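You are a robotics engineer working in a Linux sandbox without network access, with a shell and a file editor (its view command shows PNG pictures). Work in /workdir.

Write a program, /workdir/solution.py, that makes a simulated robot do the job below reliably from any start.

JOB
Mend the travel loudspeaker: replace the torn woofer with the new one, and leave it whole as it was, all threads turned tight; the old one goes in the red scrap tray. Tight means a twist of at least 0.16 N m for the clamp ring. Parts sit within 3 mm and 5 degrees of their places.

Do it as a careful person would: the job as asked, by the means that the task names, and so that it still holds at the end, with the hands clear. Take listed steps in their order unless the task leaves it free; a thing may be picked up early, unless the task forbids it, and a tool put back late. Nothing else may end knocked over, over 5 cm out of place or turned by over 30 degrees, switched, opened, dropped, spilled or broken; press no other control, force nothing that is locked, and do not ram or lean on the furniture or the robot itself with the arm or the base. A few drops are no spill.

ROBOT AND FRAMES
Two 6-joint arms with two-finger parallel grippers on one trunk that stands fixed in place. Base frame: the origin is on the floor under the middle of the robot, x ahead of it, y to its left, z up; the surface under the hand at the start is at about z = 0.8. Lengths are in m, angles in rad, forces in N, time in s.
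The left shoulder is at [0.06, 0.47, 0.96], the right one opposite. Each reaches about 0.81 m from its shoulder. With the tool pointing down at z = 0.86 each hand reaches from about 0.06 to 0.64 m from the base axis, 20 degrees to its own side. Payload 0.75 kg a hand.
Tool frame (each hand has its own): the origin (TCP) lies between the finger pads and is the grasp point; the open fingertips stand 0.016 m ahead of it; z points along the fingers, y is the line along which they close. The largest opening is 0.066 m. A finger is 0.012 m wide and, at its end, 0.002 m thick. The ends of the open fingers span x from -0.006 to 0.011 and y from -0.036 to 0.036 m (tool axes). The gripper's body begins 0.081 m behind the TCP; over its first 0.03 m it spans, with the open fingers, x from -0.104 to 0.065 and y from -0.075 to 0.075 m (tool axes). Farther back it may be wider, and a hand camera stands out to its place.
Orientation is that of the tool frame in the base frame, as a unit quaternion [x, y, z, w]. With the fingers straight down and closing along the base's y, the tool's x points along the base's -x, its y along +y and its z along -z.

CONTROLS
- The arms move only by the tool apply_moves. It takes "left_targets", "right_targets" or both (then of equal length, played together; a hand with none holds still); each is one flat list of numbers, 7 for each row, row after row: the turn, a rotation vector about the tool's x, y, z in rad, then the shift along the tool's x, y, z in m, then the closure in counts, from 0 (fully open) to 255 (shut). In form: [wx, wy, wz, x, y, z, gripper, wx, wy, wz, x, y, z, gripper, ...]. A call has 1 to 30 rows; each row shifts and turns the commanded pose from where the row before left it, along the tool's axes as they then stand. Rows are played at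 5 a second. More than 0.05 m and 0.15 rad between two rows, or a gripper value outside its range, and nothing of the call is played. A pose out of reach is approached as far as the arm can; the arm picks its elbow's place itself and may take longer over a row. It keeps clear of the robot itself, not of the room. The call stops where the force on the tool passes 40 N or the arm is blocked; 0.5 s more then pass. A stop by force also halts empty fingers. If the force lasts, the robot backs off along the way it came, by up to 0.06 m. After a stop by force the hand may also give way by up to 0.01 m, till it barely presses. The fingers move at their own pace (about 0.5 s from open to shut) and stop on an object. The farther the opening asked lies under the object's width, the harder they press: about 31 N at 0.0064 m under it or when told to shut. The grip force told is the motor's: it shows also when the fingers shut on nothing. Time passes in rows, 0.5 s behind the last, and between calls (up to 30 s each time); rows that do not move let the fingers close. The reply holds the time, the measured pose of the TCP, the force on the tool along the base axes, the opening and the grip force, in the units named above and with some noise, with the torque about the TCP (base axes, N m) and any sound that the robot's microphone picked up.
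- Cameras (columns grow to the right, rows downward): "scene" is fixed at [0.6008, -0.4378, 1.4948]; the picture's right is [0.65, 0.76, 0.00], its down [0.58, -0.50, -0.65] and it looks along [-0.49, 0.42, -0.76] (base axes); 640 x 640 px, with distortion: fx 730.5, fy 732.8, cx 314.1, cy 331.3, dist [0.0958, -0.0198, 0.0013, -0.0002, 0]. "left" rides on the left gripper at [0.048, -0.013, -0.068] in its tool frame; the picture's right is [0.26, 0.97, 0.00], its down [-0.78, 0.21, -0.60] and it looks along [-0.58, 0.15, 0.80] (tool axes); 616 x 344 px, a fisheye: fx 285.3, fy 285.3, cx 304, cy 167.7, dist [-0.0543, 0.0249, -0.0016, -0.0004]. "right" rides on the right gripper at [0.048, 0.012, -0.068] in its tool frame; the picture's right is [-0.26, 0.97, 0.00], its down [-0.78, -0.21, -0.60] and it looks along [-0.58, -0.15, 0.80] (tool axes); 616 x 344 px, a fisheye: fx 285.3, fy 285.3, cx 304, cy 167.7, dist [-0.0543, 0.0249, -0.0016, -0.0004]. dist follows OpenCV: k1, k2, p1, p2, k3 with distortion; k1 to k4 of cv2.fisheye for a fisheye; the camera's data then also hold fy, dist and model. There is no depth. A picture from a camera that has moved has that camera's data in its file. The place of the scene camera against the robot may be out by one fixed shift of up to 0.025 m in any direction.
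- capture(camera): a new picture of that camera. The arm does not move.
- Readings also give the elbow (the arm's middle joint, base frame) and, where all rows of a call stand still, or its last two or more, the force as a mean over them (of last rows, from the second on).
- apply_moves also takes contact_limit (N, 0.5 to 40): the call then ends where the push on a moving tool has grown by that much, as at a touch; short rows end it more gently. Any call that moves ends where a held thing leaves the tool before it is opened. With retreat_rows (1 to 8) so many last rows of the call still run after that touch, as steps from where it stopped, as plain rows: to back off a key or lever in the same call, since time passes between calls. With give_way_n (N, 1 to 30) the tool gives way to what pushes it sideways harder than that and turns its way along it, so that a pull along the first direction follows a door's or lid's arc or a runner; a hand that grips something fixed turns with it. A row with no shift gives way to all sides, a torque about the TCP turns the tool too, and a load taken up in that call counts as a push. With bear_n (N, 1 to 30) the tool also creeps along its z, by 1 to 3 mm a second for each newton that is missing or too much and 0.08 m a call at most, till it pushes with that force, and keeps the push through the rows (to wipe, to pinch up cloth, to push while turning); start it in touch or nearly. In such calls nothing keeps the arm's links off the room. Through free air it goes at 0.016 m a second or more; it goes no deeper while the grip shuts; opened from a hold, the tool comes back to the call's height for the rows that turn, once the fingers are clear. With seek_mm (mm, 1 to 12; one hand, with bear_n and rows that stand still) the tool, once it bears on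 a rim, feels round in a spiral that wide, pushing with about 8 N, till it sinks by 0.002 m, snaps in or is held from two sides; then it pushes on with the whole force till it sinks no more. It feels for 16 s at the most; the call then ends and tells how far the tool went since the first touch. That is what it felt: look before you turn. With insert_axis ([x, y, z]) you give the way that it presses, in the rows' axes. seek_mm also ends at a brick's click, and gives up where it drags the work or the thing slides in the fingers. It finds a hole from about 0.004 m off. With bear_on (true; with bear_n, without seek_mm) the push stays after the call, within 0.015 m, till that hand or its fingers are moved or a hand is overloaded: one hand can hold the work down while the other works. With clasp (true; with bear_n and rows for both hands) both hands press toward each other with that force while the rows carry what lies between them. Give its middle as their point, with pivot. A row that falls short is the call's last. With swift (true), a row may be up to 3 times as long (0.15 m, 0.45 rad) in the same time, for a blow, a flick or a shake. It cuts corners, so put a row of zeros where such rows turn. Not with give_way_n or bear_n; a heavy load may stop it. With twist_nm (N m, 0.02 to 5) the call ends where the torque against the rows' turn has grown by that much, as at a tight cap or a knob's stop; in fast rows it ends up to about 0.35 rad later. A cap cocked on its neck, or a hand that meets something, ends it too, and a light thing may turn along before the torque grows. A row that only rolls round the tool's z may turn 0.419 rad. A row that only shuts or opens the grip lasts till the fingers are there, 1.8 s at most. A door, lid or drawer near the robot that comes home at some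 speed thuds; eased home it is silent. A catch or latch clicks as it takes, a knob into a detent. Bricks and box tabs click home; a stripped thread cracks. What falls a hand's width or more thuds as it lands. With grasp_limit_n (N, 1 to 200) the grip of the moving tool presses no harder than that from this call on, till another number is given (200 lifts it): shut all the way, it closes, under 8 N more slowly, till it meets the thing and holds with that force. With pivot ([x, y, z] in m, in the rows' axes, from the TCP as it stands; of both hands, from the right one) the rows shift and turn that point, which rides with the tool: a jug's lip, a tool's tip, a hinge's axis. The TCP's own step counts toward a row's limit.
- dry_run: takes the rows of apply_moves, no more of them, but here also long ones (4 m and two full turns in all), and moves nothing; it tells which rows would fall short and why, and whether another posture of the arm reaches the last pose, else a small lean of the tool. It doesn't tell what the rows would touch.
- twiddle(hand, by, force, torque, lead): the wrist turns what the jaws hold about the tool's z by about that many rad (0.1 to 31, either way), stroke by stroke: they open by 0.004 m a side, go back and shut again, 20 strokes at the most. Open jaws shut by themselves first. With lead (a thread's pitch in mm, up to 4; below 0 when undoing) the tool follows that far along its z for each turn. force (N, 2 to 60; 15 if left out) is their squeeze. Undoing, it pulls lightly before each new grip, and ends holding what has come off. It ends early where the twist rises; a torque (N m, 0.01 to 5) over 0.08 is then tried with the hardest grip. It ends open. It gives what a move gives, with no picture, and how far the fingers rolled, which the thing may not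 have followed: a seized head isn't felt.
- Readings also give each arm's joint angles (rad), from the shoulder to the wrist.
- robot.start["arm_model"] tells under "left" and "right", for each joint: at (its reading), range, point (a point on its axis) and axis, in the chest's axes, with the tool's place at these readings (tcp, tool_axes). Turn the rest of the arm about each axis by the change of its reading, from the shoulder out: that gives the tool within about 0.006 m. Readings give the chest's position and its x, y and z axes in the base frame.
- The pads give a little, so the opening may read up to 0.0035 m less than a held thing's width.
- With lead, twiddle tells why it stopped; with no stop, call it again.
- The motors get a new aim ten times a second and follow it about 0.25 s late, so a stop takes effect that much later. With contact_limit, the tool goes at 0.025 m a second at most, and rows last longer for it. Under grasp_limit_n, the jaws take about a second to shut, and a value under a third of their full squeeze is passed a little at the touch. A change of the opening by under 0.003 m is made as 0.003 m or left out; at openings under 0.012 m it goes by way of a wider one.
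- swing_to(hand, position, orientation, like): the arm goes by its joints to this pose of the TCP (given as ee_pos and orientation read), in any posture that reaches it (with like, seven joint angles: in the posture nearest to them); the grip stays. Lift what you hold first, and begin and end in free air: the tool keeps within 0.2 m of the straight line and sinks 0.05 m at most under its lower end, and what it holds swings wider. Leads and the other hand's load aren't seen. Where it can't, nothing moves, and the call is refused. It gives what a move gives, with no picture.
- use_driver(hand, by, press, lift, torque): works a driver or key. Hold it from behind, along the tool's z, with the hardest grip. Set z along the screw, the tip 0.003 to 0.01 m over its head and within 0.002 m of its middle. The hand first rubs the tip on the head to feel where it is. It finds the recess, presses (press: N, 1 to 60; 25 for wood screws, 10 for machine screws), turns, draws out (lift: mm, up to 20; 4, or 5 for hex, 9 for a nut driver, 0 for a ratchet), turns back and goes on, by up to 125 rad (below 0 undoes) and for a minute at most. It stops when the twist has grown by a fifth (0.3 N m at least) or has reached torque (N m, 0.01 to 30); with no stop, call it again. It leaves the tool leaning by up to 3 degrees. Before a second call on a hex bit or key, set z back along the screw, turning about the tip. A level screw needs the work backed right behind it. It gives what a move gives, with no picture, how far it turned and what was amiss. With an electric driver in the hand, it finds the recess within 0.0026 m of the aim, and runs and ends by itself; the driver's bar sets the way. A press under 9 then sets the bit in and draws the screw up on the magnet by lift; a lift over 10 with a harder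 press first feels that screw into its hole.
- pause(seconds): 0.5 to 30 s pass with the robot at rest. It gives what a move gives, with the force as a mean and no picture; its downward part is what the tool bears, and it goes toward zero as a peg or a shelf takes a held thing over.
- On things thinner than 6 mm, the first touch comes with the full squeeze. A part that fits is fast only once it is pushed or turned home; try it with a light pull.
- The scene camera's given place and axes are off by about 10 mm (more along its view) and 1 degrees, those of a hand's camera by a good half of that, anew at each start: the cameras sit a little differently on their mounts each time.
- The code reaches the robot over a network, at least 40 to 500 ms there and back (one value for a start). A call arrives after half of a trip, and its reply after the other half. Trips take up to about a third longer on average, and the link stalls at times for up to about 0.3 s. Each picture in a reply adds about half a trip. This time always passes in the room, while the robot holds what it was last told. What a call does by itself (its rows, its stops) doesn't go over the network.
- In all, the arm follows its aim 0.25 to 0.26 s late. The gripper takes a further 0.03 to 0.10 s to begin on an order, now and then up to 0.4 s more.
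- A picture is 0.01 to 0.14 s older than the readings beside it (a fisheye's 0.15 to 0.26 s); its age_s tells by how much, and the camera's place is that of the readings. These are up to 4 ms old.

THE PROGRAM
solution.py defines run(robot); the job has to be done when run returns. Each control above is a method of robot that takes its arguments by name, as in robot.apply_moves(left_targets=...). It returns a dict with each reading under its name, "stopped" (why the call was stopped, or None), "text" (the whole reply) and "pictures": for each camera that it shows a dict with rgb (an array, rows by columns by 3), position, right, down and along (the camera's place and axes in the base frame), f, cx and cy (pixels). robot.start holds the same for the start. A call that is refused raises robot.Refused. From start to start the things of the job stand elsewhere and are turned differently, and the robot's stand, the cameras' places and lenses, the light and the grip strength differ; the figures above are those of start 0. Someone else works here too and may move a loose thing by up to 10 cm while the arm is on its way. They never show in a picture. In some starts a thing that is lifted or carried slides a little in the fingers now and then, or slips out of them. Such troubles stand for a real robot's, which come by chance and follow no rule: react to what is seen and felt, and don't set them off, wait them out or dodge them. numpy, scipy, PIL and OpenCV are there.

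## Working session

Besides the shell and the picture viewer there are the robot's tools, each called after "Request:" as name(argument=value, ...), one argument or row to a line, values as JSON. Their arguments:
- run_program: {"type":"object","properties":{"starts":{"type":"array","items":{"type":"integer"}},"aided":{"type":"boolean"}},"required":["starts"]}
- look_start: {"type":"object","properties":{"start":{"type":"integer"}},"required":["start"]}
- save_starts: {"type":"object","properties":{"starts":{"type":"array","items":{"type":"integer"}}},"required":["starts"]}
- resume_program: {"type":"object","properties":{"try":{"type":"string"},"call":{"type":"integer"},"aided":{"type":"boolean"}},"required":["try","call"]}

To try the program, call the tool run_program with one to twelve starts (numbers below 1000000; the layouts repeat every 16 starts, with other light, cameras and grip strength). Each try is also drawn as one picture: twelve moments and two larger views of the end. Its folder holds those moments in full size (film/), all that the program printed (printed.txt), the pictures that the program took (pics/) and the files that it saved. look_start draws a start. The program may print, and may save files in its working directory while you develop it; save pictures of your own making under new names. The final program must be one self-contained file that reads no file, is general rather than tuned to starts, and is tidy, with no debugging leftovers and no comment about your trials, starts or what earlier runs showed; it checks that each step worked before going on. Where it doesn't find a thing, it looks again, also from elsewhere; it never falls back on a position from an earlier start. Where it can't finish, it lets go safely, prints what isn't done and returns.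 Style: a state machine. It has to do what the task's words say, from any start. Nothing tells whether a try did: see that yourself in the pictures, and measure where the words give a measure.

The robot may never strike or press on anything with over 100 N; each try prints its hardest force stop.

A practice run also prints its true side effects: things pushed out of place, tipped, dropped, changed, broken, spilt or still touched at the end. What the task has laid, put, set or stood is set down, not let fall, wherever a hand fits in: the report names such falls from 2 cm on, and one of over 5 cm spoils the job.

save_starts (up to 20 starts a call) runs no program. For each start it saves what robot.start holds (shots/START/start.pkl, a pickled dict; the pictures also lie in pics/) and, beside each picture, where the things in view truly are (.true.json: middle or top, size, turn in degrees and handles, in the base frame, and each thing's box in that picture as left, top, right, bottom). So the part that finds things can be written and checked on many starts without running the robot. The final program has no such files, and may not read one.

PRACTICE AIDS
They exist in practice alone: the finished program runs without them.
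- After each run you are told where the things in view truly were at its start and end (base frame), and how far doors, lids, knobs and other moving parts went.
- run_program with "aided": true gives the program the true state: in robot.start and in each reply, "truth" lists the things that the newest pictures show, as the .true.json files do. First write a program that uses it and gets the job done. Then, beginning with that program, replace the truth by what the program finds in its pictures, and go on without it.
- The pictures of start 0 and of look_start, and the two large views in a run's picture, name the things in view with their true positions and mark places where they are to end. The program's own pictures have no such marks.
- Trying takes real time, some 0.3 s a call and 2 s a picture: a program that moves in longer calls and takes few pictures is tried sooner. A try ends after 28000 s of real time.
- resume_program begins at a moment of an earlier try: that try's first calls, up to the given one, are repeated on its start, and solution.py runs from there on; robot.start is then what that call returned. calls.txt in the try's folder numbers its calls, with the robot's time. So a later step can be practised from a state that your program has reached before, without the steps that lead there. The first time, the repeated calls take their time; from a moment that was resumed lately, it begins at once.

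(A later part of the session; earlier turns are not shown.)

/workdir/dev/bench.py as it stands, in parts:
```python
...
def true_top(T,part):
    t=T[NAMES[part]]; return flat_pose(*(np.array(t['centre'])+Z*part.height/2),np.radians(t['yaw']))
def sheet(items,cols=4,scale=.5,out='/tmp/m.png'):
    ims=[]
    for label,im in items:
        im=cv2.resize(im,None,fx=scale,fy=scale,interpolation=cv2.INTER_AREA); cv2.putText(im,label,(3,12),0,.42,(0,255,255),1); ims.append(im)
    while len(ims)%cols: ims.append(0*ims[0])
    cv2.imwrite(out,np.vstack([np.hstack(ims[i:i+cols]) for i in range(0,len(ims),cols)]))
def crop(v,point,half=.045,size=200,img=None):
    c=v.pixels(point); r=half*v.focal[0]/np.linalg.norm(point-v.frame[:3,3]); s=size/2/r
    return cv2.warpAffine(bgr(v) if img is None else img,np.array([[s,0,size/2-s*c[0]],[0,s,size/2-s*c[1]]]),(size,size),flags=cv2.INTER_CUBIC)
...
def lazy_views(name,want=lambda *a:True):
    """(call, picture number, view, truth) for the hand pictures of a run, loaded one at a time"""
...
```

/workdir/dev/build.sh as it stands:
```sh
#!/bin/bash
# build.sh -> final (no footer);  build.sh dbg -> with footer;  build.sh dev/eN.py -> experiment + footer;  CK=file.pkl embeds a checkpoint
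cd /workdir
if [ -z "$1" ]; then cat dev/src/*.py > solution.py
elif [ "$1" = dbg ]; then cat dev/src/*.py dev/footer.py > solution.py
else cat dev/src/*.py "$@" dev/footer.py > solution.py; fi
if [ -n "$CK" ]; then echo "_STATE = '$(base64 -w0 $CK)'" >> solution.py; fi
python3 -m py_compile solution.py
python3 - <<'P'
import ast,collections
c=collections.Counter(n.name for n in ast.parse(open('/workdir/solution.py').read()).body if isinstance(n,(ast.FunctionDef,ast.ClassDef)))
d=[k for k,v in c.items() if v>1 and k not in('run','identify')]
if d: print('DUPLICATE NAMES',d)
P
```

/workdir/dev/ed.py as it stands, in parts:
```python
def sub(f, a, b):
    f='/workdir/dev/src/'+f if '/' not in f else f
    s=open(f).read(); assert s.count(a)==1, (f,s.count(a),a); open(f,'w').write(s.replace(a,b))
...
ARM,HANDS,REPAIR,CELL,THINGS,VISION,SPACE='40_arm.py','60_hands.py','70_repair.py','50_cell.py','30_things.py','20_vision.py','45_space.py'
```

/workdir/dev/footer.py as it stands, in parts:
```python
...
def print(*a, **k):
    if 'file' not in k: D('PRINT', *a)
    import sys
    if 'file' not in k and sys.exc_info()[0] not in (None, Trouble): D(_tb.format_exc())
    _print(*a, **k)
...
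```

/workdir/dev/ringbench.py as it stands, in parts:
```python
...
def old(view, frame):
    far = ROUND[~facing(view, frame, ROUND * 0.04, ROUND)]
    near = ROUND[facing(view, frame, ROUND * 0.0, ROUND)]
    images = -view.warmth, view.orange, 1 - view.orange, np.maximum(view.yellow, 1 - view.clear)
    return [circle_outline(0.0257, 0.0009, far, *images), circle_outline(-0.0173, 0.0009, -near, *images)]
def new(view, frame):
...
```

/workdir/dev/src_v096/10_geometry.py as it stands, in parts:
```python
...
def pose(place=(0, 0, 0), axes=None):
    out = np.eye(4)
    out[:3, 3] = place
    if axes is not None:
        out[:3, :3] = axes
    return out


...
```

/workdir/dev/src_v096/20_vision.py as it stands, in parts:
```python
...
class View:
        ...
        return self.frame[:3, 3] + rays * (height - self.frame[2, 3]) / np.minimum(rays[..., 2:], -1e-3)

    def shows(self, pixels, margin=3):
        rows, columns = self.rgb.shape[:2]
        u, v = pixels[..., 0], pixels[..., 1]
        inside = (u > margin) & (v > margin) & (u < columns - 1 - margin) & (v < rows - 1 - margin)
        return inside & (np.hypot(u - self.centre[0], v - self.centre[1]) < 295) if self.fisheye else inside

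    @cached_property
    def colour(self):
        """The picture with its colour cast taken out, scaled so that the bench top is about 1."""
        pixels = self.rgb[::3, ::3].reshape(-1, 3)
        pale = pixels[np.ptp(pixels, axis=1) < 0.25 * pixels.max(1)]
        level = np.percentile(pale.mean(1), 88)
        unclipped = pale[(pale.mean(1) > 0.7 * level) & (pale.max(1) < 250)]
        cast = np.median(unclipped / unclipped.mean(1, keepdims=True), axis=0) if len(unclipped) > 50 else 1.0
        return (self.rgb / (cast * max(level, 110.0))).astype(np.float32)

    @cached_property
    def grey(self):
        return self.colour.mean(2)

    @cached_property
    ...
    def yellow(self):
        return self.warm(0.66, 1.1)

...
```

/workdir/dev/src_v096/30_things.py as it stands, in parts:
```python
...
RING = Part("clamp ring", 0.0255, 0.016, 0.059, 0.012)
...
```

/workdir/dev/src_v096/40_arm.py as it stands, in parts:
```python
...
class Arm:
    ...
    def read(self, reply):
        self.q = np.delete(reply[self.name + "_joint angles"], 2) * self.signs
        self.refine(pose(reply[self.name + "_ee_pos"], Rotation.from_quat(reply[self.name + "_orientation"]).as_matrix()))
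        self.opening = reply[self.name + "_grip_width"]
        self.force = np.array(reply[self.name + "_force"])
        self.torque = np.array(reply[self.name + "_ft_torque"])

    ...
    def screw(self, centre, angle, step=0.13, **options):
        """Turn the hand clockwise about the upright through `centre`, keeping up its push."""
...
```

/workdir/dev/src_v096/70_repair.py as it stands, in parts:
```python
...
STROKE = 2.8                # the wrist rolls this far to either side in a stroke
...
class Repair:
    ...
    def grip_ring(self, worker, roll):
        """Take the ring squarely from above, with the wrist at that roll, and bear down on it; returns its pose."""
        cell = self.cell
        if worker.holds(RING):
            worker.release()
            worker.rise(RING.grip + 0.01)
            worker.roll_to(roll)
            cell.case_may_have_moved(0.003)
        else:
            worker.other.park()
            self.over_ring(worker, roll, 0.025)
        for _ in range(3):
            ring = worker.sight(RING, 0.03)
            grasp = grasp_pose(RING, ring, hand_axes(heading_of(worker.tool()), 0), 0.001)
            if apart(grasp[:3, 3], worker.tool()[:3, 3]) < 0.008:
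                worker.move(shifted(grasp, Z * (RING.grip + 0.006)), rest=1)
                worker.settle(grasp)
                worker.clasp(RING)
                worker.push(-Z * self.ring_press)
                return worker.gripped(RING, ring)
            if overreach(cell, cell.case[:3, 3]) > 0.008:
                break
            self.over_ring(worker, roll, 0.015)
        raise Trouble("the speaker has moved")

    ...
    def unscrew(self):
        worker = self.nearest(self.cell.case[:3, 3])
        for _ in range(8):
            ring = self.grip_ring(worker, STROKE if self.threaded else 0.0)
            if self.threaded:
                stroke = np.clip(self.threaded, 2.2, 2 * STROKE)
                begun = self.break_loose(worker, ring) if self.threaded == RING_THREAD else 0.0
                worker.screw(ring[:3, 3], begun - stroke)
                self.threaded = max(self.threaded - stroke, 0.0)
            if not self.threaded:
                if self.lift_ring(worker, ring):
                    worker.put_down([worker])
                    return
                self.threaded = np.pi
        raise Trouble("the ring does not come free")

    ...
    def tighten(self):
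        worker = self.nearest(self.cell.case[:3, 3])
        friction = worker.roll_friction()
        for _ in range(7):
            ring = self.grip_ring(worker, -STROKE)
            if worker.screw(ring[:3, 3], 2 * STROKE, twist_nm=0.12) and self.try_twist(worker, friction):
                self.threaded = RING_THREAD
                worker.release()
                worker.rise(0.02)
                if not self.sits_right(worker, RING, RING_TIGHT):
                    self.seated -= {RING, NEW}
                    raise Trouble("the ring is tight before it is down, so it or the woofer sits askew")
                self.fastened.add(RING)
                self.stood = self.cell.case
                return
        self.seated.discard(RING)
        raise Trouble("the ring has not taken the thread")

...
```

```bash
cd /workdir; cat > /tmp/g.py <<'E'
exec(open('/workdir/dev/bench.py').read())
items=[]
for name,p0 in (('096_start84',15),('093_start66',13),('093_start72',37),('095_start98',56),('095_start71',37),('096_start66',43)):
  for call,pic,v,T in lazy_views(name,lambda p,*a:p==p0):
    g=true_top(T,RING)
    items.append((f'{name} p{pic} c{call}',crop(v,g[:3,3],.05,260)))
    os.system(f"grep -E '^\\[({call}|{call+1}) ' /workdir/runs/{name}/dbg.txt | cut -c1-150")
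sheet(items,6,1.0)
E
python3 /tmp/g.py
```

```text
[212 p37 t415] PRINT set the clamp ring on its thread: the clamp ring is not where it was
[241 p43 t416] learn right 151 0.97 miss [-0.1  0.3 -0.   0.1 -0.1 -0. ] rest [-0.   0.1 -0.   0.  -0.1 -0. ] case [406.2 -61.9] -89.8 err [ 0.6 -0.2 
[241 p43 t416] TROUBLE the clamp ring is not where it was
```

View /tmp/m.png

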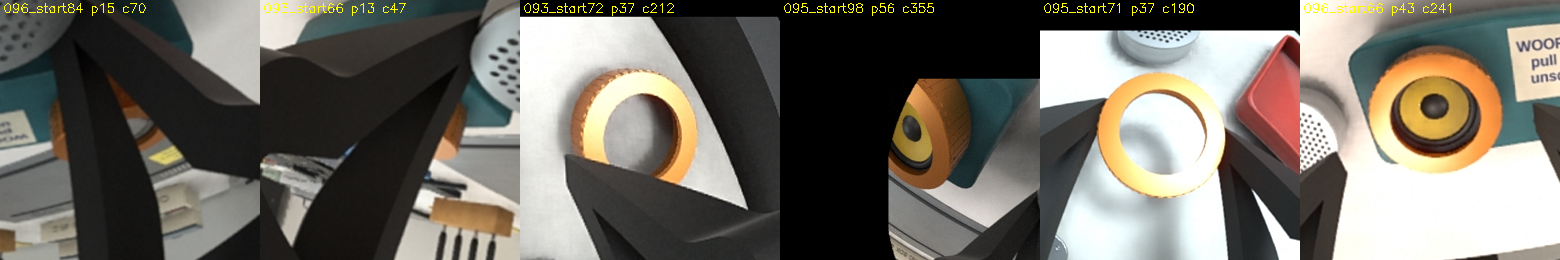

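```bash
cd /workdir; python3 - <<'E'
exec(open('dev/ed.py').read())
sub(THINGS,'''    images = -view.warmth, view.orange, 1 - view.orange, np.maximum(view.yellow, 1 - view.clear)
''','''    face = np.maximum(view.orange, view.yellow * view.glare)
    images = -view.warmth, face, 1 - face, np.maximum(view.yellow, 1 - view.clear)
''')
sub(VISION,'''    @cached_property
    def saturation(self):''','''    @cached_property
    def glare(self):
        """Where the red is overexposed, which makes orange look yellow."""
        return cv2.dilate((self.rgb[..., 0] > 250).astype(np.float32), np.ones((5, 5)))

    @cached_property
    def saturation(self):''')
sub(REPAIR,'''        """Take the ring squarely from above, with the wrist at that roll, and bear down on it; returns its pose."""
        cell = self.cell
''','''        """Take the ring squarely from above, with the wrist at about that roll, and bear down on it; returns its pose."""
        cell = self.cell
        roll -= np.copysign(0.3 * (len(worker.shunned) % 3), roll)      # after a failure, the view should be another
''')
sub(REPAIR,"stroke = np.clip(self.threaded, 2.2, 2 * STROKE)","stroke = np.clip(self.threaded, 2.2, STROKE + worker.q[5])")
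sub(REPAIR,"worker.screw(ring[:3, 3], 2 * STROKE, twist_nm=0.12)","worker.screw(ring[:3, 3], STROKE - worker.q[5], twist_nm=0.12)")
E
grep -n "JOINT_LOW =\|JOINT_HIGH =" -A1 dev/src/*.py; cat dev/src/50_cell.py
```

```text
dev/src/10_geometry.py:89:JOINT_LOW = np.array([-3.054, -1.815, 0.196, -3.054, -1.832, -3.054])
dev/src/10_geometry.py:90:JOINT_HIGH = np.array([3.054, 1.221, 3.106, 3.054, 2.199, 3.054])
dev/src/10_geometry.py-91-


# ---------------------------------------------------------------- what is known of the arms and the bench

ERROR_SPREAD = np.r_[np.radians([2.5, 1.0, 1.5, 3.5, 3.5, 3.0]), 0.004, 0.004, 0.003]
ROBOT_BASE = Solid(None, pose(), (BENCH_EDGE, 0.65), 0.0, TABLE + 0.035)


class Place(Enum):
    CASE = "seated in the speaker"
    BENCH = "on the bench, or loose on the speaker"
    TRAY = "in the tray"
    HAND = "in a hand"
    UNKNOWN = "out of sight"


class Cell:
    """Where the things are, and one Kalman filter over both arms' reading errors and the case's place."""

    def __init__(self, robot):
        self.robot = robot
        self.left, self.right = self.hands = [Hand(self, name) for name in ("left", "right")]
        self.left.other, self.right.other = self.right, self.left
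        self.case = None
        self.doubt = np.diag(np.r_[ERROR_SPREAD, ERROR_SPREAD, 0.02, 0.02, 0.05] ** 2)
        self.where = dict.fromkeys((SPEAKER, NEW, TRAY), Place.UNKNOWN) | dict.fromkeys((GRILLE, RING, TORN), Place.CASE)
        self.frames = {}
        self.handled = {RING}
        self.bare = np.zeros(len(MAP), bool)

    def case_may_have_moved(self, distance):
        self.doubt[18:, 18:] += np.diag([distance, distance, distance * 8]) ** 2

    def learn(self, arm, seen):
        """Take in a sighting of the case; returns the case's pose as that arm now places it."""
        in_tool = inverse(arm.tool()) @ seen.frame
        first = 9 * self.hands.index(arm)
        rows = np.zeros((6, 21))
        rows[:, first:first + 6] = -arm.chain.jacobian(arm.q + arm.error[:6], seen.frame[:3, 3])
        rows[:3, first + 6:first + 9] = -np.eye(3)
        rows[[0, 1, 5], [18, 19, 20]] = 1
        noise = seen.covariance + np.diag(spread(0.0005, 0.0005, 0.2, 0.25) ** 2)
        self.doubt[first:first + 9, first:first + 9] += np.diag((0.03 * ERROR_SPREAD) ** 2)
        miss = gap(seen.frame, self.case)
        if miss @ np.linalg.solve(rows @ self.doubt @ rows.T + noise, miss) > 30:
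            self.case_may_have_moved(0.1)
        total = rows @ self.doubt @ rows.T + noise
        if miss @ np.linalg.solve(total, miss) < 40:
            gain = self.doubt @ rows.T @ np.linalg.inv(total)
            change = gain @ miss
            self.doubt = self.doubt - gain @ rows @ self.doubt
            self.left.error, self.right.error = self.left.error + change[:9], self.right.error + change[9:18]
            self.case = nudge(self.case, np.array([*change[18:20], 0, 0, 0, change[20]]))
        return arm.tool() @ in_tool

    def case_outline(self, screens=()):
        return case_outline(self.outermost(), screens)

    def measure_case(self, view, reach, screens=()):
        """The best sighting of the case at its known place, else within about `reach`, else anywhere in the view."""
        outline = self.case_outline(screens)
        known = fit_outline(view, self.case, outline, spread(0.004, 0.003, 1.0, 3))
        searched = search_case(view, outline, self.case, reach, min(reach, 0.024), 8 * reach)
        fits = [known, fit_outline(view, searched, outline, spread(0.01, 0.25 * reach, 90 * reach, 6))]
        if not any(fit and fit.share > 0.55 for fit in fits):
            fits.append(find_case(view, outline))
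        fits = [fit for fit in fits if fit and fit.share > 0.4 and fit.support >= (20 if fit is known else 50)]
        seen = max(fits, key=lambda fit: fit.support * (1.25 if fit is known else 1), default=None)
        grille = seen and self.untouched(GRILLE) and see_grille(view, seen.frame @ pose(Z * GRILLE.seat), 0.012)
        if grille:
            foot = grille.frame @ pose(-Z * GRILLE.seat)
            foot = foot @ flat_pose(0, 0, 0, yaw_of(inverse(foot) @ seen.frame))
            tilt = np.degrees(np.sqrt(grille.covariance[3, 3] + grille.covariance[4, 4]))
            firm = fit_outline(view, foot, outline, spread(0.0003, 0.0003, tilt, 3), (3.5, 2.5))
            if firm and firm.support > 0.8 * seen.support:
                return firm
        return seen if seen and np.linalg.eigvalsh(seen.covariance[:3, :3]).max() < 0.0025 ** 2 else None

    def sight_case(self, arm, view, reach=0.012, screens=()):
        """The case's pose as measured in this view, whose own pose is brought up to date; or None."""
        seen = self.measure_case(view, reach, screens)
        if seen is None:
            return None
        neck = self.learn(arm, seen) @ pose(Z * NECK.seat)
        view.frame = arm.tool() @ arm.mount
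        arm.sightings += 1
        return levelled(neck) @ pose(-Z * NECK.seat)

    def scene(self):
        """A view from the scene camera, set right by the case where that shows in it."""
        view = View(self.robot.capture(camera="scene")["pictures"]["scene"])
        seen = find_case(view, self.case_outline()) if self.where[SPEAKER] is Place.BENCH else None
        if seen and np.linalg.norm(gap(self.case, seen.frame)[:3]) < 0.06:
            view.frame = shifted(view.frame, gap(self.case, seen.frame)[:3])
        return view

    def lose(self, part):
        self.where[part] = Place.UNKNOWN
        raise Trouble(f"the {part.name} is not where it was")

    def untouched(self, part):
        """Whether the part still sits in the case exactly as it was found."""
        return self.where[part] is Place.CASE and part not in self.handled

    def outermost(self):
        """The part that covers the others in the case."""
        return next((part for part in (GRILLE, RING, TORN, NEW) if self.where[part] is Place.CASE), NECK)

    def seat(self, part):
        return self.case @ pose(Z * part.seat)

    def frame_of(self, part):
        """Where the part was last known to be, or None."""
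        if part is SPEAKER:
            return self.case
        return self.seat(part) if part is NECK or self.where[part] is Place.CASE else self.frames.get(part)

    def note(self, part, frame):
        """Keep in mind that the part lies there, out of its seat."""
        if part is SPEAKER:
            self.where[part], self.case = Place.BENCH, flat_pose(*frame[:2, 3], TABLE, yaw_of(frame))
            self.case_may_have_moved(0.02)
            return
        self.where[part] = Place.BENCH
        if part is TRAY:
            frame = flat_pose(*frame[:2, 3], TABLE + TRAY.height, yaw_of(frame))
        elif not on_case(part, frame):
            frame = self.grounded(part, levelled(frame) if upright(frame) else frame)
            if self.in_tray(middle_of(part, frame)):
                self.where[part] = Place.TRAY
        self.frames[part] = frame

    def grounded(self, part, frame):
        """The pose, raised or lowered so that the part rests on the bench or on the tray's floor."""
        return shifted(frame, Z * (TABLE + TRAY_FLOOR * self.in_tray(middle_of(part, frame)) - foot_of(part, frame)))

    def astray(self, part):
        """Whether the part has fallen over, or lies loose on the speaker."""
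        return (part in PROFILES and self.where[part] in (Place.BENCH, Place.TRAY)
                and (not upright(self.frames[part]) or on_case(part, self.frames[part])))

    def taken(self, point, part):
        """Whether some other part is known to lie at the point."""
        return any(apart(point, self.frames[other][:3, 3]) < 0.025 for other in (GRILLE, RING, TORN, NEW)
                   if other is not part and self.where[other] in (Place.BENCH, Place.TRAY))

    def spot(self, view, part):
        """A sighting of the part standing anywhere on the bench, or None."""
        return next((seen for seen in spot_part(view, part, TABLE + part.height)
                     if (seen.support >= 100 if part is TRAY else not self.taken(seen.frame[:3, 3], part))), None)

    def clues(self, view, part):
        """Rough poses at which the view seems to show a part that may have fallen, those nearest its last place first."""
        if part is not TORN and (seen := self.spot(view, part)):
            yield self.grounded(part, levelled(seen.frame))
        starts = [self.grounded(part, pose(point)) for point in likely_places(view, part)]
        starts.append(self.case @ pose(X * 0.06 + Z * (CASE_TOP + part.height)))
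        if part.seat > self.outermost().seat:
            starts.append(shifted(self.seat(part), Z * 0.005))
        starts = [start for start in starts if view.shows(view.pixels(start[:3, 3]), 15)
                  and ROBOT_BASE.distance(start[:3, 3]) > 0 and not self.taken(start[:3, 3], part)]
        for start in sorted(starts, key=lambda start: apart(start[:3, 3], self.frames.get(part, self.case)[:3, 3]))[:5]:
            frame = locate([view], part, start, 0.025)
            if frame is not None and not self.taken(frame[:3, 3], part):
                yield start

    def notice(self, view):
        """Bring the places of the tray and the new woofer up to date, where they stand in this view."""
        for part in (TRAY, NEW):
            if self.where[part] in (Place.BENCH, Place.UNKNOWN) and part not in self.handled:
                if seen := self.spot(view, part):
                    self.note(part, seen.frame)

    def in_tray(self, point):
        return TRAY in self.frames and abs(apply(inverse(self.frames[TRAY]), point)[:2]).max() < TRAY.radius

    def solids(self, without=()):
        found = [ROBOT_BASE]
        if self.case is not None:
            outer = self.outermost()
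            half = (np.diff(CASE_ENDS)[0] / 2 - CASE_CORNER, CASE_HALF_WIDTH - CASE_CORNER)
            found += [Solid(SPEAKER, self.case @ pose(CASE_MIDDLE), half, CASE_CORNER, TABLE + CASE_TOP + 0.002),
                      Solid(NECK, self.case, (0, 0), outer.radius, TABLE + outer.seat + THREAD_LENGTH * (outer is RING))]
        for part, frame in self.frames.items():
            if part is TRAY and self.where[part] is Place.BENCH:
                found += [Solid(TRAY, frame @ flat_pose(0, 0, 0, side) @ pose(X * 0.048), (0, 0.048), 0.002, frame[2, 3])
                          for side in np.arange(4) * np.pi / 2]
            elif self.where[part] in (Place.BENCH, Place.TRAY):
                top = frame[2, 3] + extent(part, frame[:3, 2])[1]
                found.append(Solid(part, pose(middle_of(part, frame)), (0, 0), part.radius + 0.004 * self.astray(part), top))
        return [solid for solid in found if solid.owner not in without]

    def obstacles(self, part, frame):
        """What a hand has to keep clear of, when it holds the part there."""
        if apart(frame[:3, 3], self.case[:3, 3]) < 0.02:
            return self.solids([part, SPEAKER, NECK])
        return self.solids([part, SPEAKER] if on_case(part, frame) else [part])

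    def map_bench(self, view):
        """Mark as bare bench what looks bright and colourless in this view."""
        pixels = view.pixels(MAP)
        sight = MAP - view.frame[:3, 3]
        near = view.shows(pixels) & (np.linalg.norm(sight, axis=1) < 3 * view.frame[2, 3] - 3 * TABLE)
        self.bare |= near & (sample(view.smooth.min(0) * view.neutral, pixels) > 0.72)

    def bare_radius(self, bare):
        """For each place of the map, how far the bench is bare all round it."""
        bare = ndimage.binary_closing(bare.reshape(MAP_SHAPE))
        return ndimage.distance_transform_edt(bare).ravel() * MAP_STEP

    def near_edge(self):
        """How far ahead of the robot the bench was seen to begin."""
        return max(np.percentile(MAP[self.bare, 0], 1) if self.bare.any() else 0.0, BENCH_EDGE + 0.015)

    def free_spots(self, part, hands):
        """Places where the part can be set down for these hands, the handiest first."""
        room = np.min([solid.distance(MAP) for solid in self.solids([part])], axis=0) - part.radius
        bare = self.bare_radius(self.bare) - part.radius
        cost = apart(MAP, self.case[:3, 3]) + 3 * np.maximum(0.035 - room, 0) + 3 * np.maximum(0.02 - bare, 0)
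        cost += 3 * np.maximum(self.near_edge() + 0.05 + part.radius - MAP[:, 0], 0)
        for hand in hands:
            cost += 2 * np.maximum(hand.stretch(MAP) - 0.53, 0)
        cost[(room < 0.015) | (bare < 0.004)] = np.inf
        while np.isfinite(cost.min()):
            spot = MAP[cost.argmin()]
            cost[apart(MAP, spot) < 0.02] = np.inf
            if not self.in_tray(spot):
                yield spot
```

```bash
cd /workdir; dev/build.sh; cp solution.py dev/solution_v097.py; wc -l solution.py; python3 -m pyflakes solution.py 2>&1 | head
```

```text
2559 solution.py
python3.13: No module named pyflakes
```

Request:
run_program(
  starts=[124,125,126,127,128,129,130,131,132,133,134,135],
  aided=false,
)

```text
start 124: the program ran to its end; ended at 621 s after 408 calls; force stops 0; side effects: none; picture: runs/097_start124/film.png
truly, at the start (base frame, m): travel loudspeaker middle [0.349, -0.016, 0.824], turned -83.0 degrees; new woofer middle [0.248, 0.019, 0.812], turned 157.0 degrees; clamp ring middle [0.345, 0.015, 0.851], turned -83.0 degrees; round grille middle [0.345, 0.015, 0.852], turned -83.0 degrees; torn woofer middle [0.345, 0.015, 0.843], turned -83.0 degrees; red scrap tray top [0.34, 0.14, 0.804], turned -87.0 degrees; scrap tray middle [0.34, 0.14, 0.812], turned -87.0 degrees; index card middle [0.59, 0.165, 0.801], turned 0.0 degrees; bottom cover middle [0.651, -0.1, 0.802], turned -88.0 degrees; fault note middle [0.66, 0.02, 0.802], turned -82.0 degrees; rubber stamp middle [0.695, 0.135, 0.833], turned -90.0 degrees; screw tray middle [0.6, -0.405, 0.804], turned -90.0 degrees
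truly, at the end (base frame, m): travel loudspeaker middle [0.348, -0.015, 0.824], turned -81.0 degrees; new woofer middle [0.344, 0.015, 0.843], turned 156.0 degrees; clamp ring middle [0.344, 0.016, 0.851], turned 21.0 degrees; round grille middle [0.344, 0.016, 0.852], turned -81.0 degrees; torn woofer middle [0.343, 0.137, 0.816], turned -59.0 degrees; red scrap tray top [0.341, 0.139, 0.804], turned -87.0 degrees; screw tray middle [0.6, -0.405, 0.804], turned -90.0 degrees; battery link middle [0.624, -0.439, 0.804], turned -82.0 degrees; board screw middle [0.614, -0.359, 0.805], turned -90.0 degrees; board screw middle [0.63, -0.363, 0.805], turned -10.0 degrees; scrap tray middle [0.341, 0.139, 0.812], turned -87.0 degrees; right-channel speaker middle [0.702, -0.392, 0.805], turned -90.0 degrees; laptop middle [0.663, -0.7, 0.813], turned -90.0 degrees
truly, parts that move: glue drying box power key slides from 0 (shut) to 2 (open) mm: -0 at the start, -0 to -0 on the way, -0 at the end
set the grille on: the grille stands elsewhere than planned for
set the grille on: the grille is not where it was
The loudspeaker is mended.

start 125: the program ran to its end; ended at 992 s after 570 calls; force stops 0; side effects: none; picture: runs/097_start125/film.png
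truly, at the start (base frame, m): travel loudspeaker middle [0.495, -0.091, 0.824], turned -46.0 degrees; new woofer middle [0.378, -0.041, 0.812], turned 29.0 degrees; clamp ring middle [0.474, -0.068, 0.851], turned -46.0 degrees; round grille middle [0.474, -0.068, 0.852], turned -46.0 degrees; torn woofer middle [0.474, -0.068, 0.843], turned -46.0 degrees; red scrap tray top [0.475, 0.15, 0.804], turned 71.0 degrees; scrap tray middle [0.475, 0.15, 0.812], turned 71.0 degrees; index card middle [0.69, 0.215, 0.801], turned 0.0 degrees
truly, at the end (base frame, m): travel loudspeaker middle [0.479, -0.1, 0.824], turned -36.0 degrees; new woofer middle [0.454, -0.081, 0.843], turned -52.0 degrees; clamp ring middle [0.454, -0.082, 0.851], turned 46.0 degrees; round grille middle [0.454, -0.082, 0.852], turned -36.0 degrees; torn woofer middle [0.477, 0.15, 0.816], turned 34.0 degrees; red scrap tray top [0.475, 0.15, 0.804], turned 71.0 degrees; scrap tray middle [0.475, 0.15, 0.812], turned 71.0 degrees; screw tray middle [0.7, -0.355, 0.804], turned -90.0 degrees
turn the clamp ring tight: the clamp ring is not where it was
The loudspeaker is mended.

start 126: the program ran to its end; ended at 703 s after 418 calls; force stops 0; side effects: none; picture: runs/097_start126/film.png
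truly, at the start (base frame, m): travel loudspeaker middle [0.432, 0.021, 0.824], turned -139.0 degrees; new woofer middle [0.494, -0.107, 0.812], turned -63.0 degrees; clamp ring middle [0.456, 0.042, 0.851], turned -139.0 degrees; round grille middle [0.456, 0.042, 0.852], turned -139.0 degrees; torn woofer middle [0.456, 0.042, 0.843], turned -139.0 degrees; red scrap tray top [0.39, 0.24, 0.804], turned -87.0 degrees; scrap tray middle [0.39, 0.24, 0.812], turned -87.0 degrees; index card middle [0.64, 0.265, 0.801], turned 0.0 degrees; fault note middle [0.71, 0.12, 0.802], turned -82.0 degrees; rubber stamp middle [0.745, 0.235, 0.833], turned -90.0 degrees
truly, at the end (base frame, m): travel loudspeaker middle [0.422, 0.04, 0.824], turned -135.0 degrees; new woofer middle [0.444, 0.062, 0.843], turned -78.0 degrees; clamp ring middle [0.443, 0.062, 0.851], turned 34.0 degrees; round grille middle [0.443, 0.062, 0.852], turned -134.0 degrees; torn woofer middle [0.392, 0.24, 0.816], turned -30.0 degrees; red scrap tray top [0.39, 0.239, 0.804], turned -87.0 degrees; scrap tray middle [0.39, 0.239, 0.812], turned -87.0 degrees; screw tray middle [0.65, -0.305, 0.804], turned -90.0 degrees; battery link middle [0.674, -0.339, 0.804], turned -82.0 degrees; laptop middle [0.713, -0.6, 0.813], turned -90.0 degrees; index card middle [0.64, 0.265, 0.801], turned 0.0 degrees
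truly, parts that move: glue drying box power key slides from 0 (shut) to 2 (open) mm: -0 at the start, -0 to -0 on the way, -0 at the end
set the clamp ring on its thread: the clamp ring stands elsewhere than planned for
The loudspeaker is mended.

start 127: the program ran to its end; ended at 841 s after 456 calls; force stops 0; side effects: none; picture: runs/097_start127/film.png
truly, at the start (base frame, m): travel loudspeaker middle [0.357, -0.253, 0.824], turned -103.0 degrees; new woofer middle [0.253, -0.205, 0.812], turned 77.0 degrees; clamp ring middle [0.364, -0.223, 0.851], turned -103.0 degrees; round grille middle [0.364, -0.223, 0.852], turned -103.0 degrees; torn woofer middle [0.364, -0.223, 0.843], turned -103.0 degrees; red scrap tray top [0.335, 0.01, 0.804], turned -33.0 degrees; screw tray middle [0.55, -0.455, 0.804], turned -90.0 degrees; battery link middle [0.574, -0.489, 0.804], turned -82.0 degrees
truly, at the end (base frame, m): travel loudspeaker middle [0.352, -0.246, 0.824], turned -104.0 degrees; new woofer middle [0.36, -0.216, 0.843], turned 61.0 degrees; clamp ring middle [0.36, -0.216, 0.851], turned -8.0 degrees; round grille middle [0.36, -0.216, 0.852], turned 137.0 degrees; torn woofer middle [0.338, 0.012, 0.816], turned -89.0 degrees; red scrap tray top [0.336, 0.012, 0.804], turned -33.0 degrees; screw tray middle [0.55, -0.455, 0.804], turned -90.0 degrees; battery link middle [0.574, -0.489, 0.804], turned -82.0 degrees; right-channel speaker middle [0.652, -0.442, 0.805], turned -90.0 degrees; port board middle [0.682, -0.592, 0.817], turned -90.0 degrees; laptop middle [0.613, -0.75, 0.813], turned -90.0 degrees
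truly, parts that move: glue drying box power key slides from 0 (shut) to 2 (open) mm: -0 at the start, -0 to -0 on the way, -0 at the end
set the grille on: the grille stands elsewhere than planned for
The loudspeaker is mended.

start 128: the program ran to its end; ended at 709 s after 436 calls; force stops 0; side effects: none; picture: runs/097_start128/film.png
truly, at the start (base frame, m): travel loudspeaker middle [0.365, -0.234, 0.824], turned -85.0 degrees; new woofer middle [0.265, -0.139, 0.812], turned -158.0 degrees; clamp ring middle [0.362, -0.203, 0.851], turned -85.0 degrees; round grille middle [0.362, -0.203, 0.852], turned -85.0 degrees; torn woofer middle [0.362, -0.203, 0.843], turned -85.0 degrees; red scrap tray top [0.319, 0.005, 0.804], turned -20.0 degrees; screw tray middle [0.55, -0.455, 0.804], turned -90.0 degrees; battery link middle [0.574, -0.489, 0.804], turned -82.0 degrees; index card middle [0.54, 0.115, 0.801], turned 0.0 degrees
truly, at the end (base frame, m): travel loudspeaker middle [0.352, -0.212, 0.824], turned -85.0 degrees; new woofer middle [0.35, -0.181, 0.843], turned -157.0 degrees; clamp ring middle [0.35, -0.181, 0.851], turned -57.0 degrees; round grille middle [0.35, -0.181, 0.852], turned -85.0 degrees; torn woofer middle [0.321, 0.007, 0.816], turned -60.0 degrees; red scrap tray top [0.32, 0.006, 0.804], turned -20.0 degrees; screw tray middle [0.55, -0.455, 0.804], turned -90.0 degrees; battery link middle [0.574, -0.489, 0.804], turned -82.0 degrees; right-channel speaker middle [0.652, -0.442, 0.805], turned -90.0 degrees; port board middle [0.682, -0.592, 0.817], turned -90.0 degrees; laptop middle [0.613, -0.75, 0.813], turned -90.0 degrees
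truly, parts that move: laptop lid turns from 0 (shut) to 125 (open) degrees: -0 at the start, -0 to -0 on the way, -0 at the end; glue drying box power key slides from 0 (shut) to 2 (open) mm: -0 at the start, -0 to -0 on the way, -0 at the end; glue drying box lid turns from 0 (shut) to 100 (open) degrees: -0 at the start, -0 to -0 on the way, -0 at the end
The loudspeaker is mended.

start 129: the program ran to its end; ended at 698 s after 413 calls; force stops 0; side effects: none; picture: runs/097_start129/film.png
truly, at the start (base frame, m): travel loudspeaker middle [0.316, -0.037, 0.824], turned -57.0 degrees; new woofer middle [0.266, -0.24, 0.812], turned 141.0 degrees; clamp ring middle [0.299, -0.011, 0.851], turned -57.0 degrees; round grille middle [0.299, -0.011, 0.852], turned -57.0 degrees; torn woofer middle [0.299, -0.011, 0.843], turned -57.0 degrees; red scrap tray top [0.29, 0.14, 0.804], turned -87.0 degrees; scrap tray middle [0.29, 0.14, 0.812], turned -87.0 degrees; index card middle [0.54, 0.165, 0.801], turned 0.0 degrees; fault note middle [0.61, 0.02, 0.802], turned -82.0 degrees; bottom cover middle [0.601, -0.1, 0.802], turned -88.0 degrees; rubber stamp middle [0.645, 0.135, 0.833], turned -90.0 degrees
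truly, at the end (base frame, m): travel loudspeaker middle [0.316, -0.037, 0.824], turned -57.0 degrees; new woofer middle [0.3, -0.011, 0.843], turned 144.0 degrees; clamp ring middle [0.299, -0.011, 0.851], turned -14.0 degrees; round grille middle [0.299, -0.011, 0.852], turned -56.0 degrees; torn woofer middle [0.292, 0.137, 0.816], turned -60.0 degrees; red scrap tray top [0.291, 0.139, 0.804], turned -87.0 degrees; screw tray middle [0.55, -0.405, 0.804], turned -90.0 degrees; battery link middle [0.574, -0.439, 0.804], turned -82.0 degrees; right-channel speaker middle [0.652, -0.392, 0.805], turned -90.0 degrees; laptop middle [0.613, -0.7, 0.813], turned -90.0 degrees; scrap tray middle [0.291, 0.139, 0.812], turned -87.0 degrees; port board middle [0.682, -0.542, 0.817], turned -90.0 degrees; laptop lid middle [0.611, -0.7, 0.802], turned to -0.0 degrees (shut 0.0, open 125.0); index card middle [0.54, 0.165, 0.801], turned 0.0 degrees
truly, parts that move: laptop lid turns from 0 (shut) to 125 (open) degrees: -0 at the start, -0 to -0 on the way, -0 at the end
The loudspeaker is mended.

start 130: the program ran to its end; ended at 786 s after 469 calls; force stops 0; side effects: none; picture: runs/097_start130/film.png
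truly, at the start (base frame, m): travel loudspeaker middle [0.403, -0.09, 0.824], turned -89.0 degrees; new woofer middle [0.324, -0.035, 0.812], turned -145.0 degrees; clamp ring middle [0.403, -0.059, 0.851], turned -89.0 degrees; round grille middle [0.403, -0.059, 0.852], turned -89.0 degrees; torn woofer middle [0.403, -0.059, 0.843], turned -89.0 degrees; red scrap tray top [0.32, 0.127, 0.804], turned 135.0 degrees; scrap tray middle [0.32, 0.127, 0.812], turned 135.0 degrees
truly, at the end (base frame, m): travel loudspeaker middle [0.402, -0.091, 0.824], turned -87.0 degrees; new woofer middle [0.401, -0.059, 0.843], turned -143.0 degrees; clamp ring middle [0.4, -0.06, 0.851], turned -13.0 degrees; round grille middle [0.4, -0.06, 0.852], turned -87.0 degrees; torn woofer middle [0.321, 0.123, 0.816], turned -61.0 degrees; red scrap tray top [0.32, 0.127, 0.804], turned 135.0 degrees; screw tray middle [0.6, -0.355, 0.804], turned -90.0 degrees; battery link middle [0.624, -0.389, 0.804], turned -82.0 degrees; laptop middle [0.663, -0.65, 0.813], turned -90.0 degrees; scrap tray middle [0.32, 0.127, 0.812], turned 135.0 degrees; index card middle [0.59, 0.215, 0.801], turned 0.0 degrees; laptop lid middle [0.661, -0.65, 0.802], turned to -0.0 degrees (shut 0.0, open 125.0); right-channel speaker middle [0.702, -0.342, 0.805], turned -90.0 degrees
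truly, parts that move: laptop lid turns from 0 (shut) to 125 (open) degrees: -0 at the start, -0 to -0 on the way, -0 at the end; glue drying box power key slides from 0 (shut) to 2 (open) mm: -0 at the start, -0 to -0 on the way, -0 at the end
pull the grille off: the loudspeaker is not where it was
The loudspeaker is mended.

start 131: the program ran to its end; ended at 629 s after 404 calls; force stops 0; side effects: none; picture: runs/097_start131/film.png
truly, at the start (base frame, m): travel loudspeaker middle [0.392, 0.09, 0.824], turned -43.0 degrees; new woofer middle [0.422, -0.028, 0.812], turned -83.0 degrees; clamp ring middle [0.369, 0.111, 0.851], turned -43.0 degrees; round grille middle [0.369, 0.111, 0.852], turned -43.0 degrees; torn woofer middle [0.369, 0.111, 0.843], turned -43.0 degrees; red scrap tray top [0.34, 0.24, 0.804], turned -87.0 degrees; scrap tray middle [0.34, 0.24, 0.812], turned -87.0 degrees; index card middle [0.59, 0.265, 0.801], turned 0.0 degrees; rubber stamp middle [0.695, 0.235, 0.833], turned -90.0 degrees; fault note middle [0.66, 0.12, 0.802], turned -82.0 degrees; ink pad middle [0.75, 0.295, 0.805], turned -90.0 degrees; bottom cover middle [0.651, 0.0, 0.802], turned -88.0 degrees
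truly, at the end (base frame, m): travel loudspeaker middle [0.392, 0.091, 0.824], turned -41.0 degrees; new woofer middle [0.369, 0.111, 0.843], turned -6.0 degrees; clamp ring middle [0.369, 0.112, 0.851], turned 53.0 degrees; round grille middle [0.369, 0.112, 0.852], turned -42.0 degrees; torn woofer middle [0.342, 0.237, 0.816], turned -35.0 degrees; red scrap tray top [0.34, 0.24, 0.804], turned -87.0 degrees; scrap tray middle [0.34, 0.24, 0.812], turned -87.0 degrees; screw tray middle [0.6, -0.305, 0.804], turned -90.0 degrees; battery link middle [0.624, -0.339, 0.804], turned -82.0 degrees; laptop middle [0.663, -0.6, 0.813], turned -90.0 degrees; index card middle [0.59, 0.265, 0.801], turned 0.0 degrees; board screw middle [0.614, -0.278, 0.805], turned -50.0 degrees; board screw middle [0.63, -0.282, 0.805], turned 30.0 degrees; board screw middle [0.614, -0.259, 0.805], turned -90.0 degrees; laptop lid middle [0.661, -0.6, 0.802], turned to -0.0 degrees (shut 0.0, open 125.0); board screw middle [0.63, -0.263, 0.805], turned -10.0 degrees
truly, parts that move: laptop lid turns from 0 (shut) to 125 (open) degrees: -0 at the start, -0 to -0 on the way, -0 at the end; glue drying box power key slides from 0 (shut) to 2 (open) mm: -0 at the start, -0 to -0 on the way, -0 at the end
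The loudspeaker is mended.

start 132: the program ran to its end; ended at 665 s after 428 calls; force stops 0; side effects: none; picture: runs/097_start132/film.png
truly, at the start (base frame, m): travel loudspeaker middle [0.527, 0.093, 0.824], turned -115.0 degrees; new woofer middle [0.39, -0.08, 0.812], turned -119.0 degrees; clamp ring middle [0.54, 0.121, 0.851], turned -115.0 degrees; round grille middle [0.54, 0.121, 0.852], turned -115.0 degrees; torn woofer middle [0.54, 0.121, 0.843], turned -115.0 degrees; red scrap tray top [0.44, 0.24, 0.804], turned -87.0 degrees; scrap tray middle [0.44, 0.24, 0.812], turned -87.0 degrees
truly, at the end (base frame, m): travel loudspeaker middle [0.526, 0.093, 0.824], turned -115.0 degrees; new woofer middle [0.539, 0.122, 0.843], turned -73.0 degrees; clamp ring middle [0.539, 0.121, 0.851], turned -45.0 degrees; round grille middle [0.539, 0.121, 0.852], turned -117.0 degrees; torn woofer middle [0.441, 0.236, 0.816], turned -104.0 degrees; red scrap tray top [0.441, 0.24, 0.804], turned -87.0 degrees; scrap tray middle [0.441, 0.24, 0.812], turned -87.0 degrees
truly, parts that move: glue drying box power key slides from 0 (shut) to 2 (open) mm: -0 at the start, -0 to -0 on the way, -0 at the end
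The loudspeaker is mended.

start 133: the program ran to its end; ended at 666 s after 397 calls; force stops 0; side effects: none; picture: runs/097_start133/film.png
truly, at the start (base frame, m): travel loudspeaker middle [0.327, -0.013, 0.824], turned -65.0 degrees; new woofer middle [0.236, -0.193, 0.812], turned -7.0 degrees; clamp ring middle [0.314, 0.015, 0.851], turned -65.0 degrees; round grille middle [0.314, 0.015, 0.852], turned -65.0 degrees; torn woofer middle [0.314, 0.015, 0.843], turned -65.0 degrees; red scrap tray top [0.29, 0.19, 0.804], turned -87.0 degrees; scrap tray middle [0.29, 0.19, 0.812], turned -87.0 degrees; index card middle [0.54, 0.215, 0.801], turned 0.0 degrees; fault note middle [0.61, 0.07, 0.802], turned -82.0 degrees; rubber stamp middle [0.645, 0.185, 0.833], turned -90.0 degrees; bottom cover middle [0.601, -0.05, 0.802], turned -88.0 degrees; ink pad middle [0.7, 0.245, 0.805], turned -90.0 degrees
truly, at the end (base frame, m): travel loudspeaker middle [0.327, -0.01, 0.824], turned -65.0 degrees; new woofer middle [0.314, 0.018, 0.843], turned -30.0 degrees; clamp ring middle [0.314, 0.018, 0.851], turned -96.0 degrees; round grille middle [0.314, 0.018, 0.852], turned -65.0 degrees; torn woofer middle [0.288, 0.189, 0.816], turned -31.0 degrees; red scrap tray top [0.29, 0.19, 0.804], turned -87.0 degrees; screw tray middle [0.55, -0.355, 0.804], turned -90.0 degrees; battery link middle [0.574, -0.389, 0.804], turned -82.0 degrees; scrap tray middle [0.29, 0.19, 0.812], turned -87.0 degrees; laptop middle [0.613, -0.65, 0.813], turned -90.0 degrees; laptop lid middle [0.611, -0.65, 0.802], turned to -0.0 degrees (shut 0.0, open 125.0); right-channel speaker middle [0.652, -0.342, 0.805], turned -90.0 degrees; index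 card middle [0.54, 0.215, 0.801], turned 0.0 degrees; left-channel speaker middle [0.634, -0.703, 0.825], turned -59.0 degrees
truly, parts that move: laptop lid turns from 0 (shut) to 125 (open) degrees: -0 at the start, -0 to -0 on the way, -0 at the end; glue drying box power key slides from 0 (shut) to 2 (open) mm: -0 at the start, -0 to -0 on the way, -0 at the end
put the torn woofer in the scrap tray: the left arm was stopped in row 10 (left hand): the held thing left the tool
The loudspeaker is mended.

start 134: the program ran to its end; ended at 621 s after 406 calls; force stops 0; side effects: none; picture: runs/097_start134/film.png
truly, at the start (base frame, m): travel loudspeaker middle [0.36, -0.161, 0.824], turned -75.0 degrees; new woofer middle [0.262, -0.065, 0.812], turned 167.0 degrees; clamp ring middle [0.352, -0.132, 0.851], turned -75.0 degrees; round grille middle [0.352, -0.132, 0.852], turned -75.0 degrees; torn woofer middle [0.352, -0.132, 0.843], turned -75.0 degrees; red scrap tray top [0.326, 0.034, 0.804], turned 96.0 degrees; scrap tray middle [0.326, 0.034, 0.812], turned 96.0 degrees; screw tray middle [0.55, -0.355, 0.804], turned -90.0 degrees; battery link middle [0.574, -0.389, 0.804], turned -82.0 degrees; bottom cover middle [0.601, -0.05, 0.802], turned -88.0 degrees; index card middle [0.54, 0.215, 0.801], turned 0.0 degrees; fault note middle [0.61, 0.07, 0.802], turned -82.0 degrees; right-channel speaker middle [0.652, -0.342, 0.805], turned -90.0 degrees
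truly, at the end (base frame, m): travel loudspeaker middle [0.36, -0.162, 0.824], turned -75.0 degrees; new woofer middle [0.353, -0.131, 0.843], turned 179.0 degrees; clamp ring middle [0.352, -0.132, 0.851], turned -21.0 degrees; round grille middle [0.352, -0.132, 0.852], turned -75.0 degrees; torn woofer middle [0.328, 0.036, 0.816], turned -60.0 degrees; red scrap tray top [0.326, 0.034, 0.804], turned 96.0 degrees; screw tray middle [0.55, -0.355, 0.804], turned -90.0 degrees; battery link middle [0.574, -0.389, 0.804], turned -82.0 degrees; board screw middle [0.564, -0.328, 0.805], turned -50.0 degrees; board screw middle [0.564, -0.309, 0.805], turned -90.0 degrees; board screw middle [0.58, -0.332, 0.805], turned 30.0 degrees; board screw middle [0.58, -0.313, 0.805], turned -10.0 degrees; laptop middle [0.613, -0.65, 0.813], turned -90.0 degrees; laptop lid middle [0.611, -0.65, 0.802], turned to -0.0 degrees (shut 0.0, open 125.0); index card middle [0.54, 0.215, 0.801], turned 0.0 degrees; port board middle [0.682, -0.492, 0.817], turned -90.0 degrees
truly, parts that move: laptop lid turns from 0 (shut) to 125 (open) degrees: -0 at the start, -0 to -0 on the way, -0 at the end
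put the new woofer in: the new woofer stands elsewhere than planned for
The loudspeaker is mended.

start 135: the program ran to its end; ended at 685 s after 391 calls; force stops 0; side effects: none; picture: runs/097_start135/film.png
truly, at the start (base frame, m): travel loudspeaker middle [0.281, -0.079, 0.824], turned -51.0 degrees; new woofer middle [0.247, -0.197, 0.812], turned 12.0 degrees; clamp ring middle [0.261, -0.055, 0.851], turned -51.0 degrees; round grille middle [0.261, -0.055, 0.852], turned -51.0 degrees; torn woofer middle [0.262, -0.055, 0.843], turned -51.0 degrees; red scrap tray top [0.29, 0.14, 0.804], turned -87.0 degrees; scrap tray middle [0.29, 0.14, 0.812], turned -87.0 degrees; screw tray middle [0.55, -0.405, 0.804], turned -90.0 degrees; bottom cover middle [0.601, -0.1, 0.802], turned -88.0 degrees; battery link middle [0.574, -0.439, 0.804], turned -82.0 degrees; index card middle [0.54, 0.165, 0.801], turned 0.0 degrees; right-channel speaker middle [0.652, -0.392, 0.805], turned -90.0 degrees; fault note middle [0.61, 0.02, 0.802], turned -82.0 degrees
truly, at the end (base frame, m): travel loudspeaker middle [0.28, -0.081, 0.824], turned -52.0 degrees; new woofer middle [0.261, -0.057, 0.843], turned 28.0 degrees; clamp ring middle [0.261, -0.057, 0.851], turned -11.0 degrees; round grille middle [0.261, -0.057, 0.852], turned -52.0 degrees; torn woofer middle [0.293, 0.137, 0.816], turned -29.0 degrees; red scrap tray top [0.291, 0.139, 0.804], turned -87.0 degrees; screw tray middle [0.55, -0.405, 0.804], turned -90.0 degrees; battery link middle [0.574, -0.439, 0.804], turned -82.0 degrees; right-channel speaker middle [0.652, -0.392, 0.805], turned -90.0 degrees; laptop middle [0.613, -0.7, 0.813], turned -90.0 degrees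; port board middle [0.682, -0.542, 0.817], turned -90.0 degrees; scrap tray middle [0.291, 0.139, 0.812], turned -87.0 degrees; laptop lid middle [0.611, -0.7, 0.802], turned to -0.0 degrees (shut 0.0, open 125.0); index card middle [0.54, 0.165, 0.801], turned 0.0 degrees
truly, parts that move: laptop lid turns from 0 (shut) to 125 (open) degrees: -0 at the start, -0 to -0 on the way, -0 at the end; glue drying box power key slides from 0 (shut) to 2 (open) mm: -0 at the start, -0 to -0 on the way, -0 at the end
The loudspeaker is mended.
```

```bash
cd /workdir; ls runs/097_start125/ runs/097_start125/film; cat runs/097_start125/printed.txt; sed -n '1,5p' runs/097_start125/calls.txt | cut -c1-200
```

```text
runs/097_start125/:
calls.txt
film
film.png
pics
printed.txt
solution.py

runs/097_start125/film:
00_0s.png
01_37s.png
02_71s.png
03_110s.png
04_168s.png
05_248s.png
06_309s.png
07_436s.png
08_598s.png
09_738s.png
10_863s.png
11_992s.png
turn the clamp ring tight: the clamp ring is not where it was
The loudspeaker is mended.
1 0.9 s swing_to
2 1.9 s swing_to
3 2.2 s capture
4 7.8 s apply_moves
5 13.5 s apply_moves
```

View /workdir/runs/097_start133/film.png

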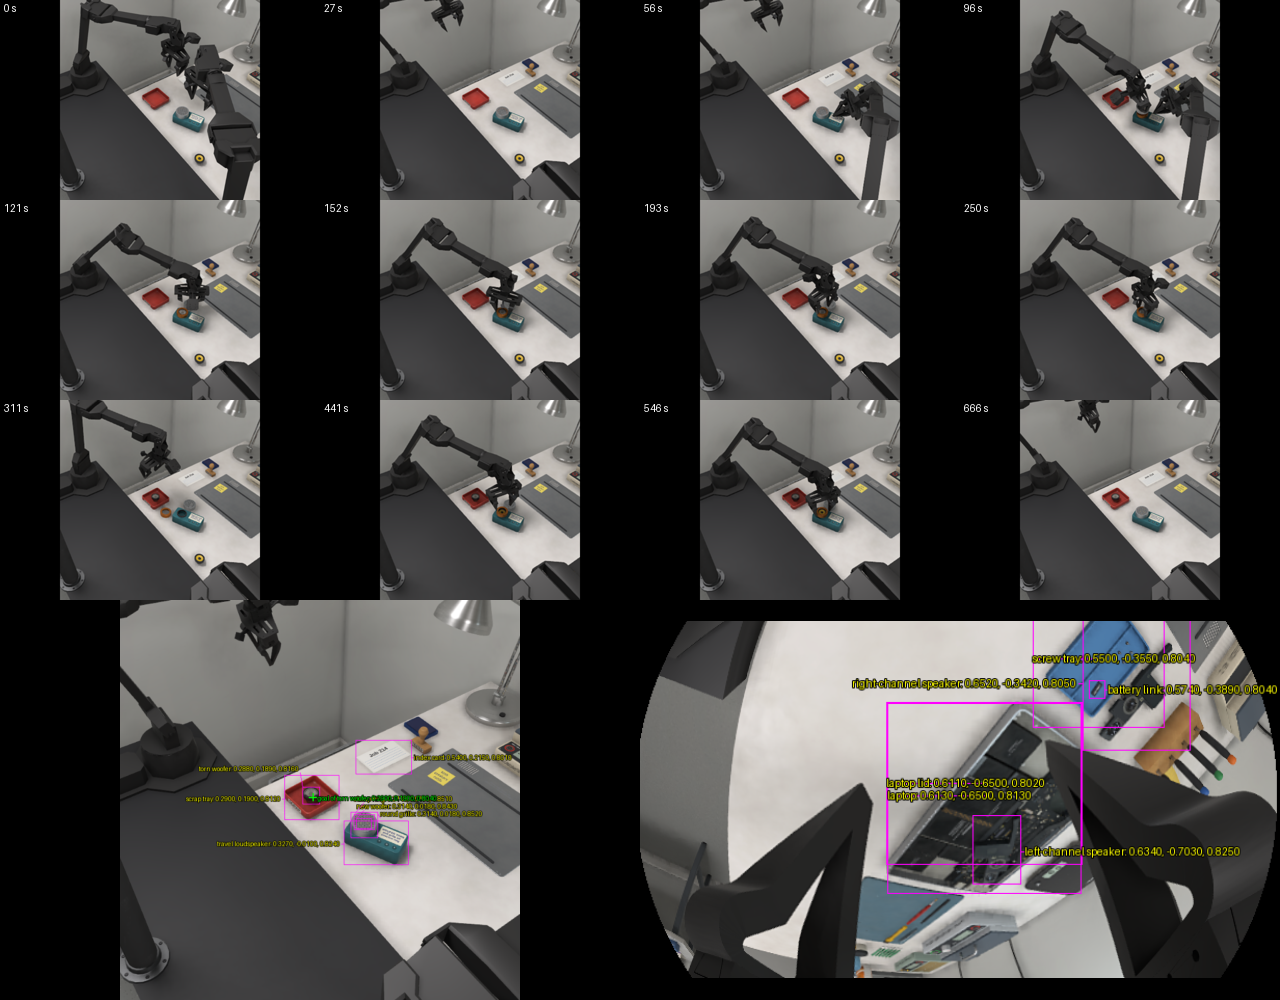

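```bash
cd /workdir; python3 - <<'E'
import cv2,glob,os,numpy as np
fs=sorted(glob.glob('runs/097_start125/pics/*.png'),key=lambda f:int(os.path.basename(f).split('_')[0]))
print(len(fs))
ims=[]
for f in fs[-48:]:
    im=cv2.imread(f); im=cv2.resize(im,(246,138),interpolation=cv2.INTER_AREA); cv2.putText(im,os.path.basename(f)[:-4],(3,12),0,.42,(0,255,255),1); ims.append(im)
cv2.imwrite('/tmp/m.png',np.vstack([np.hstack(ims[i:i+6]) for i in range(0,48,6)]))
E
```

```text
92
```

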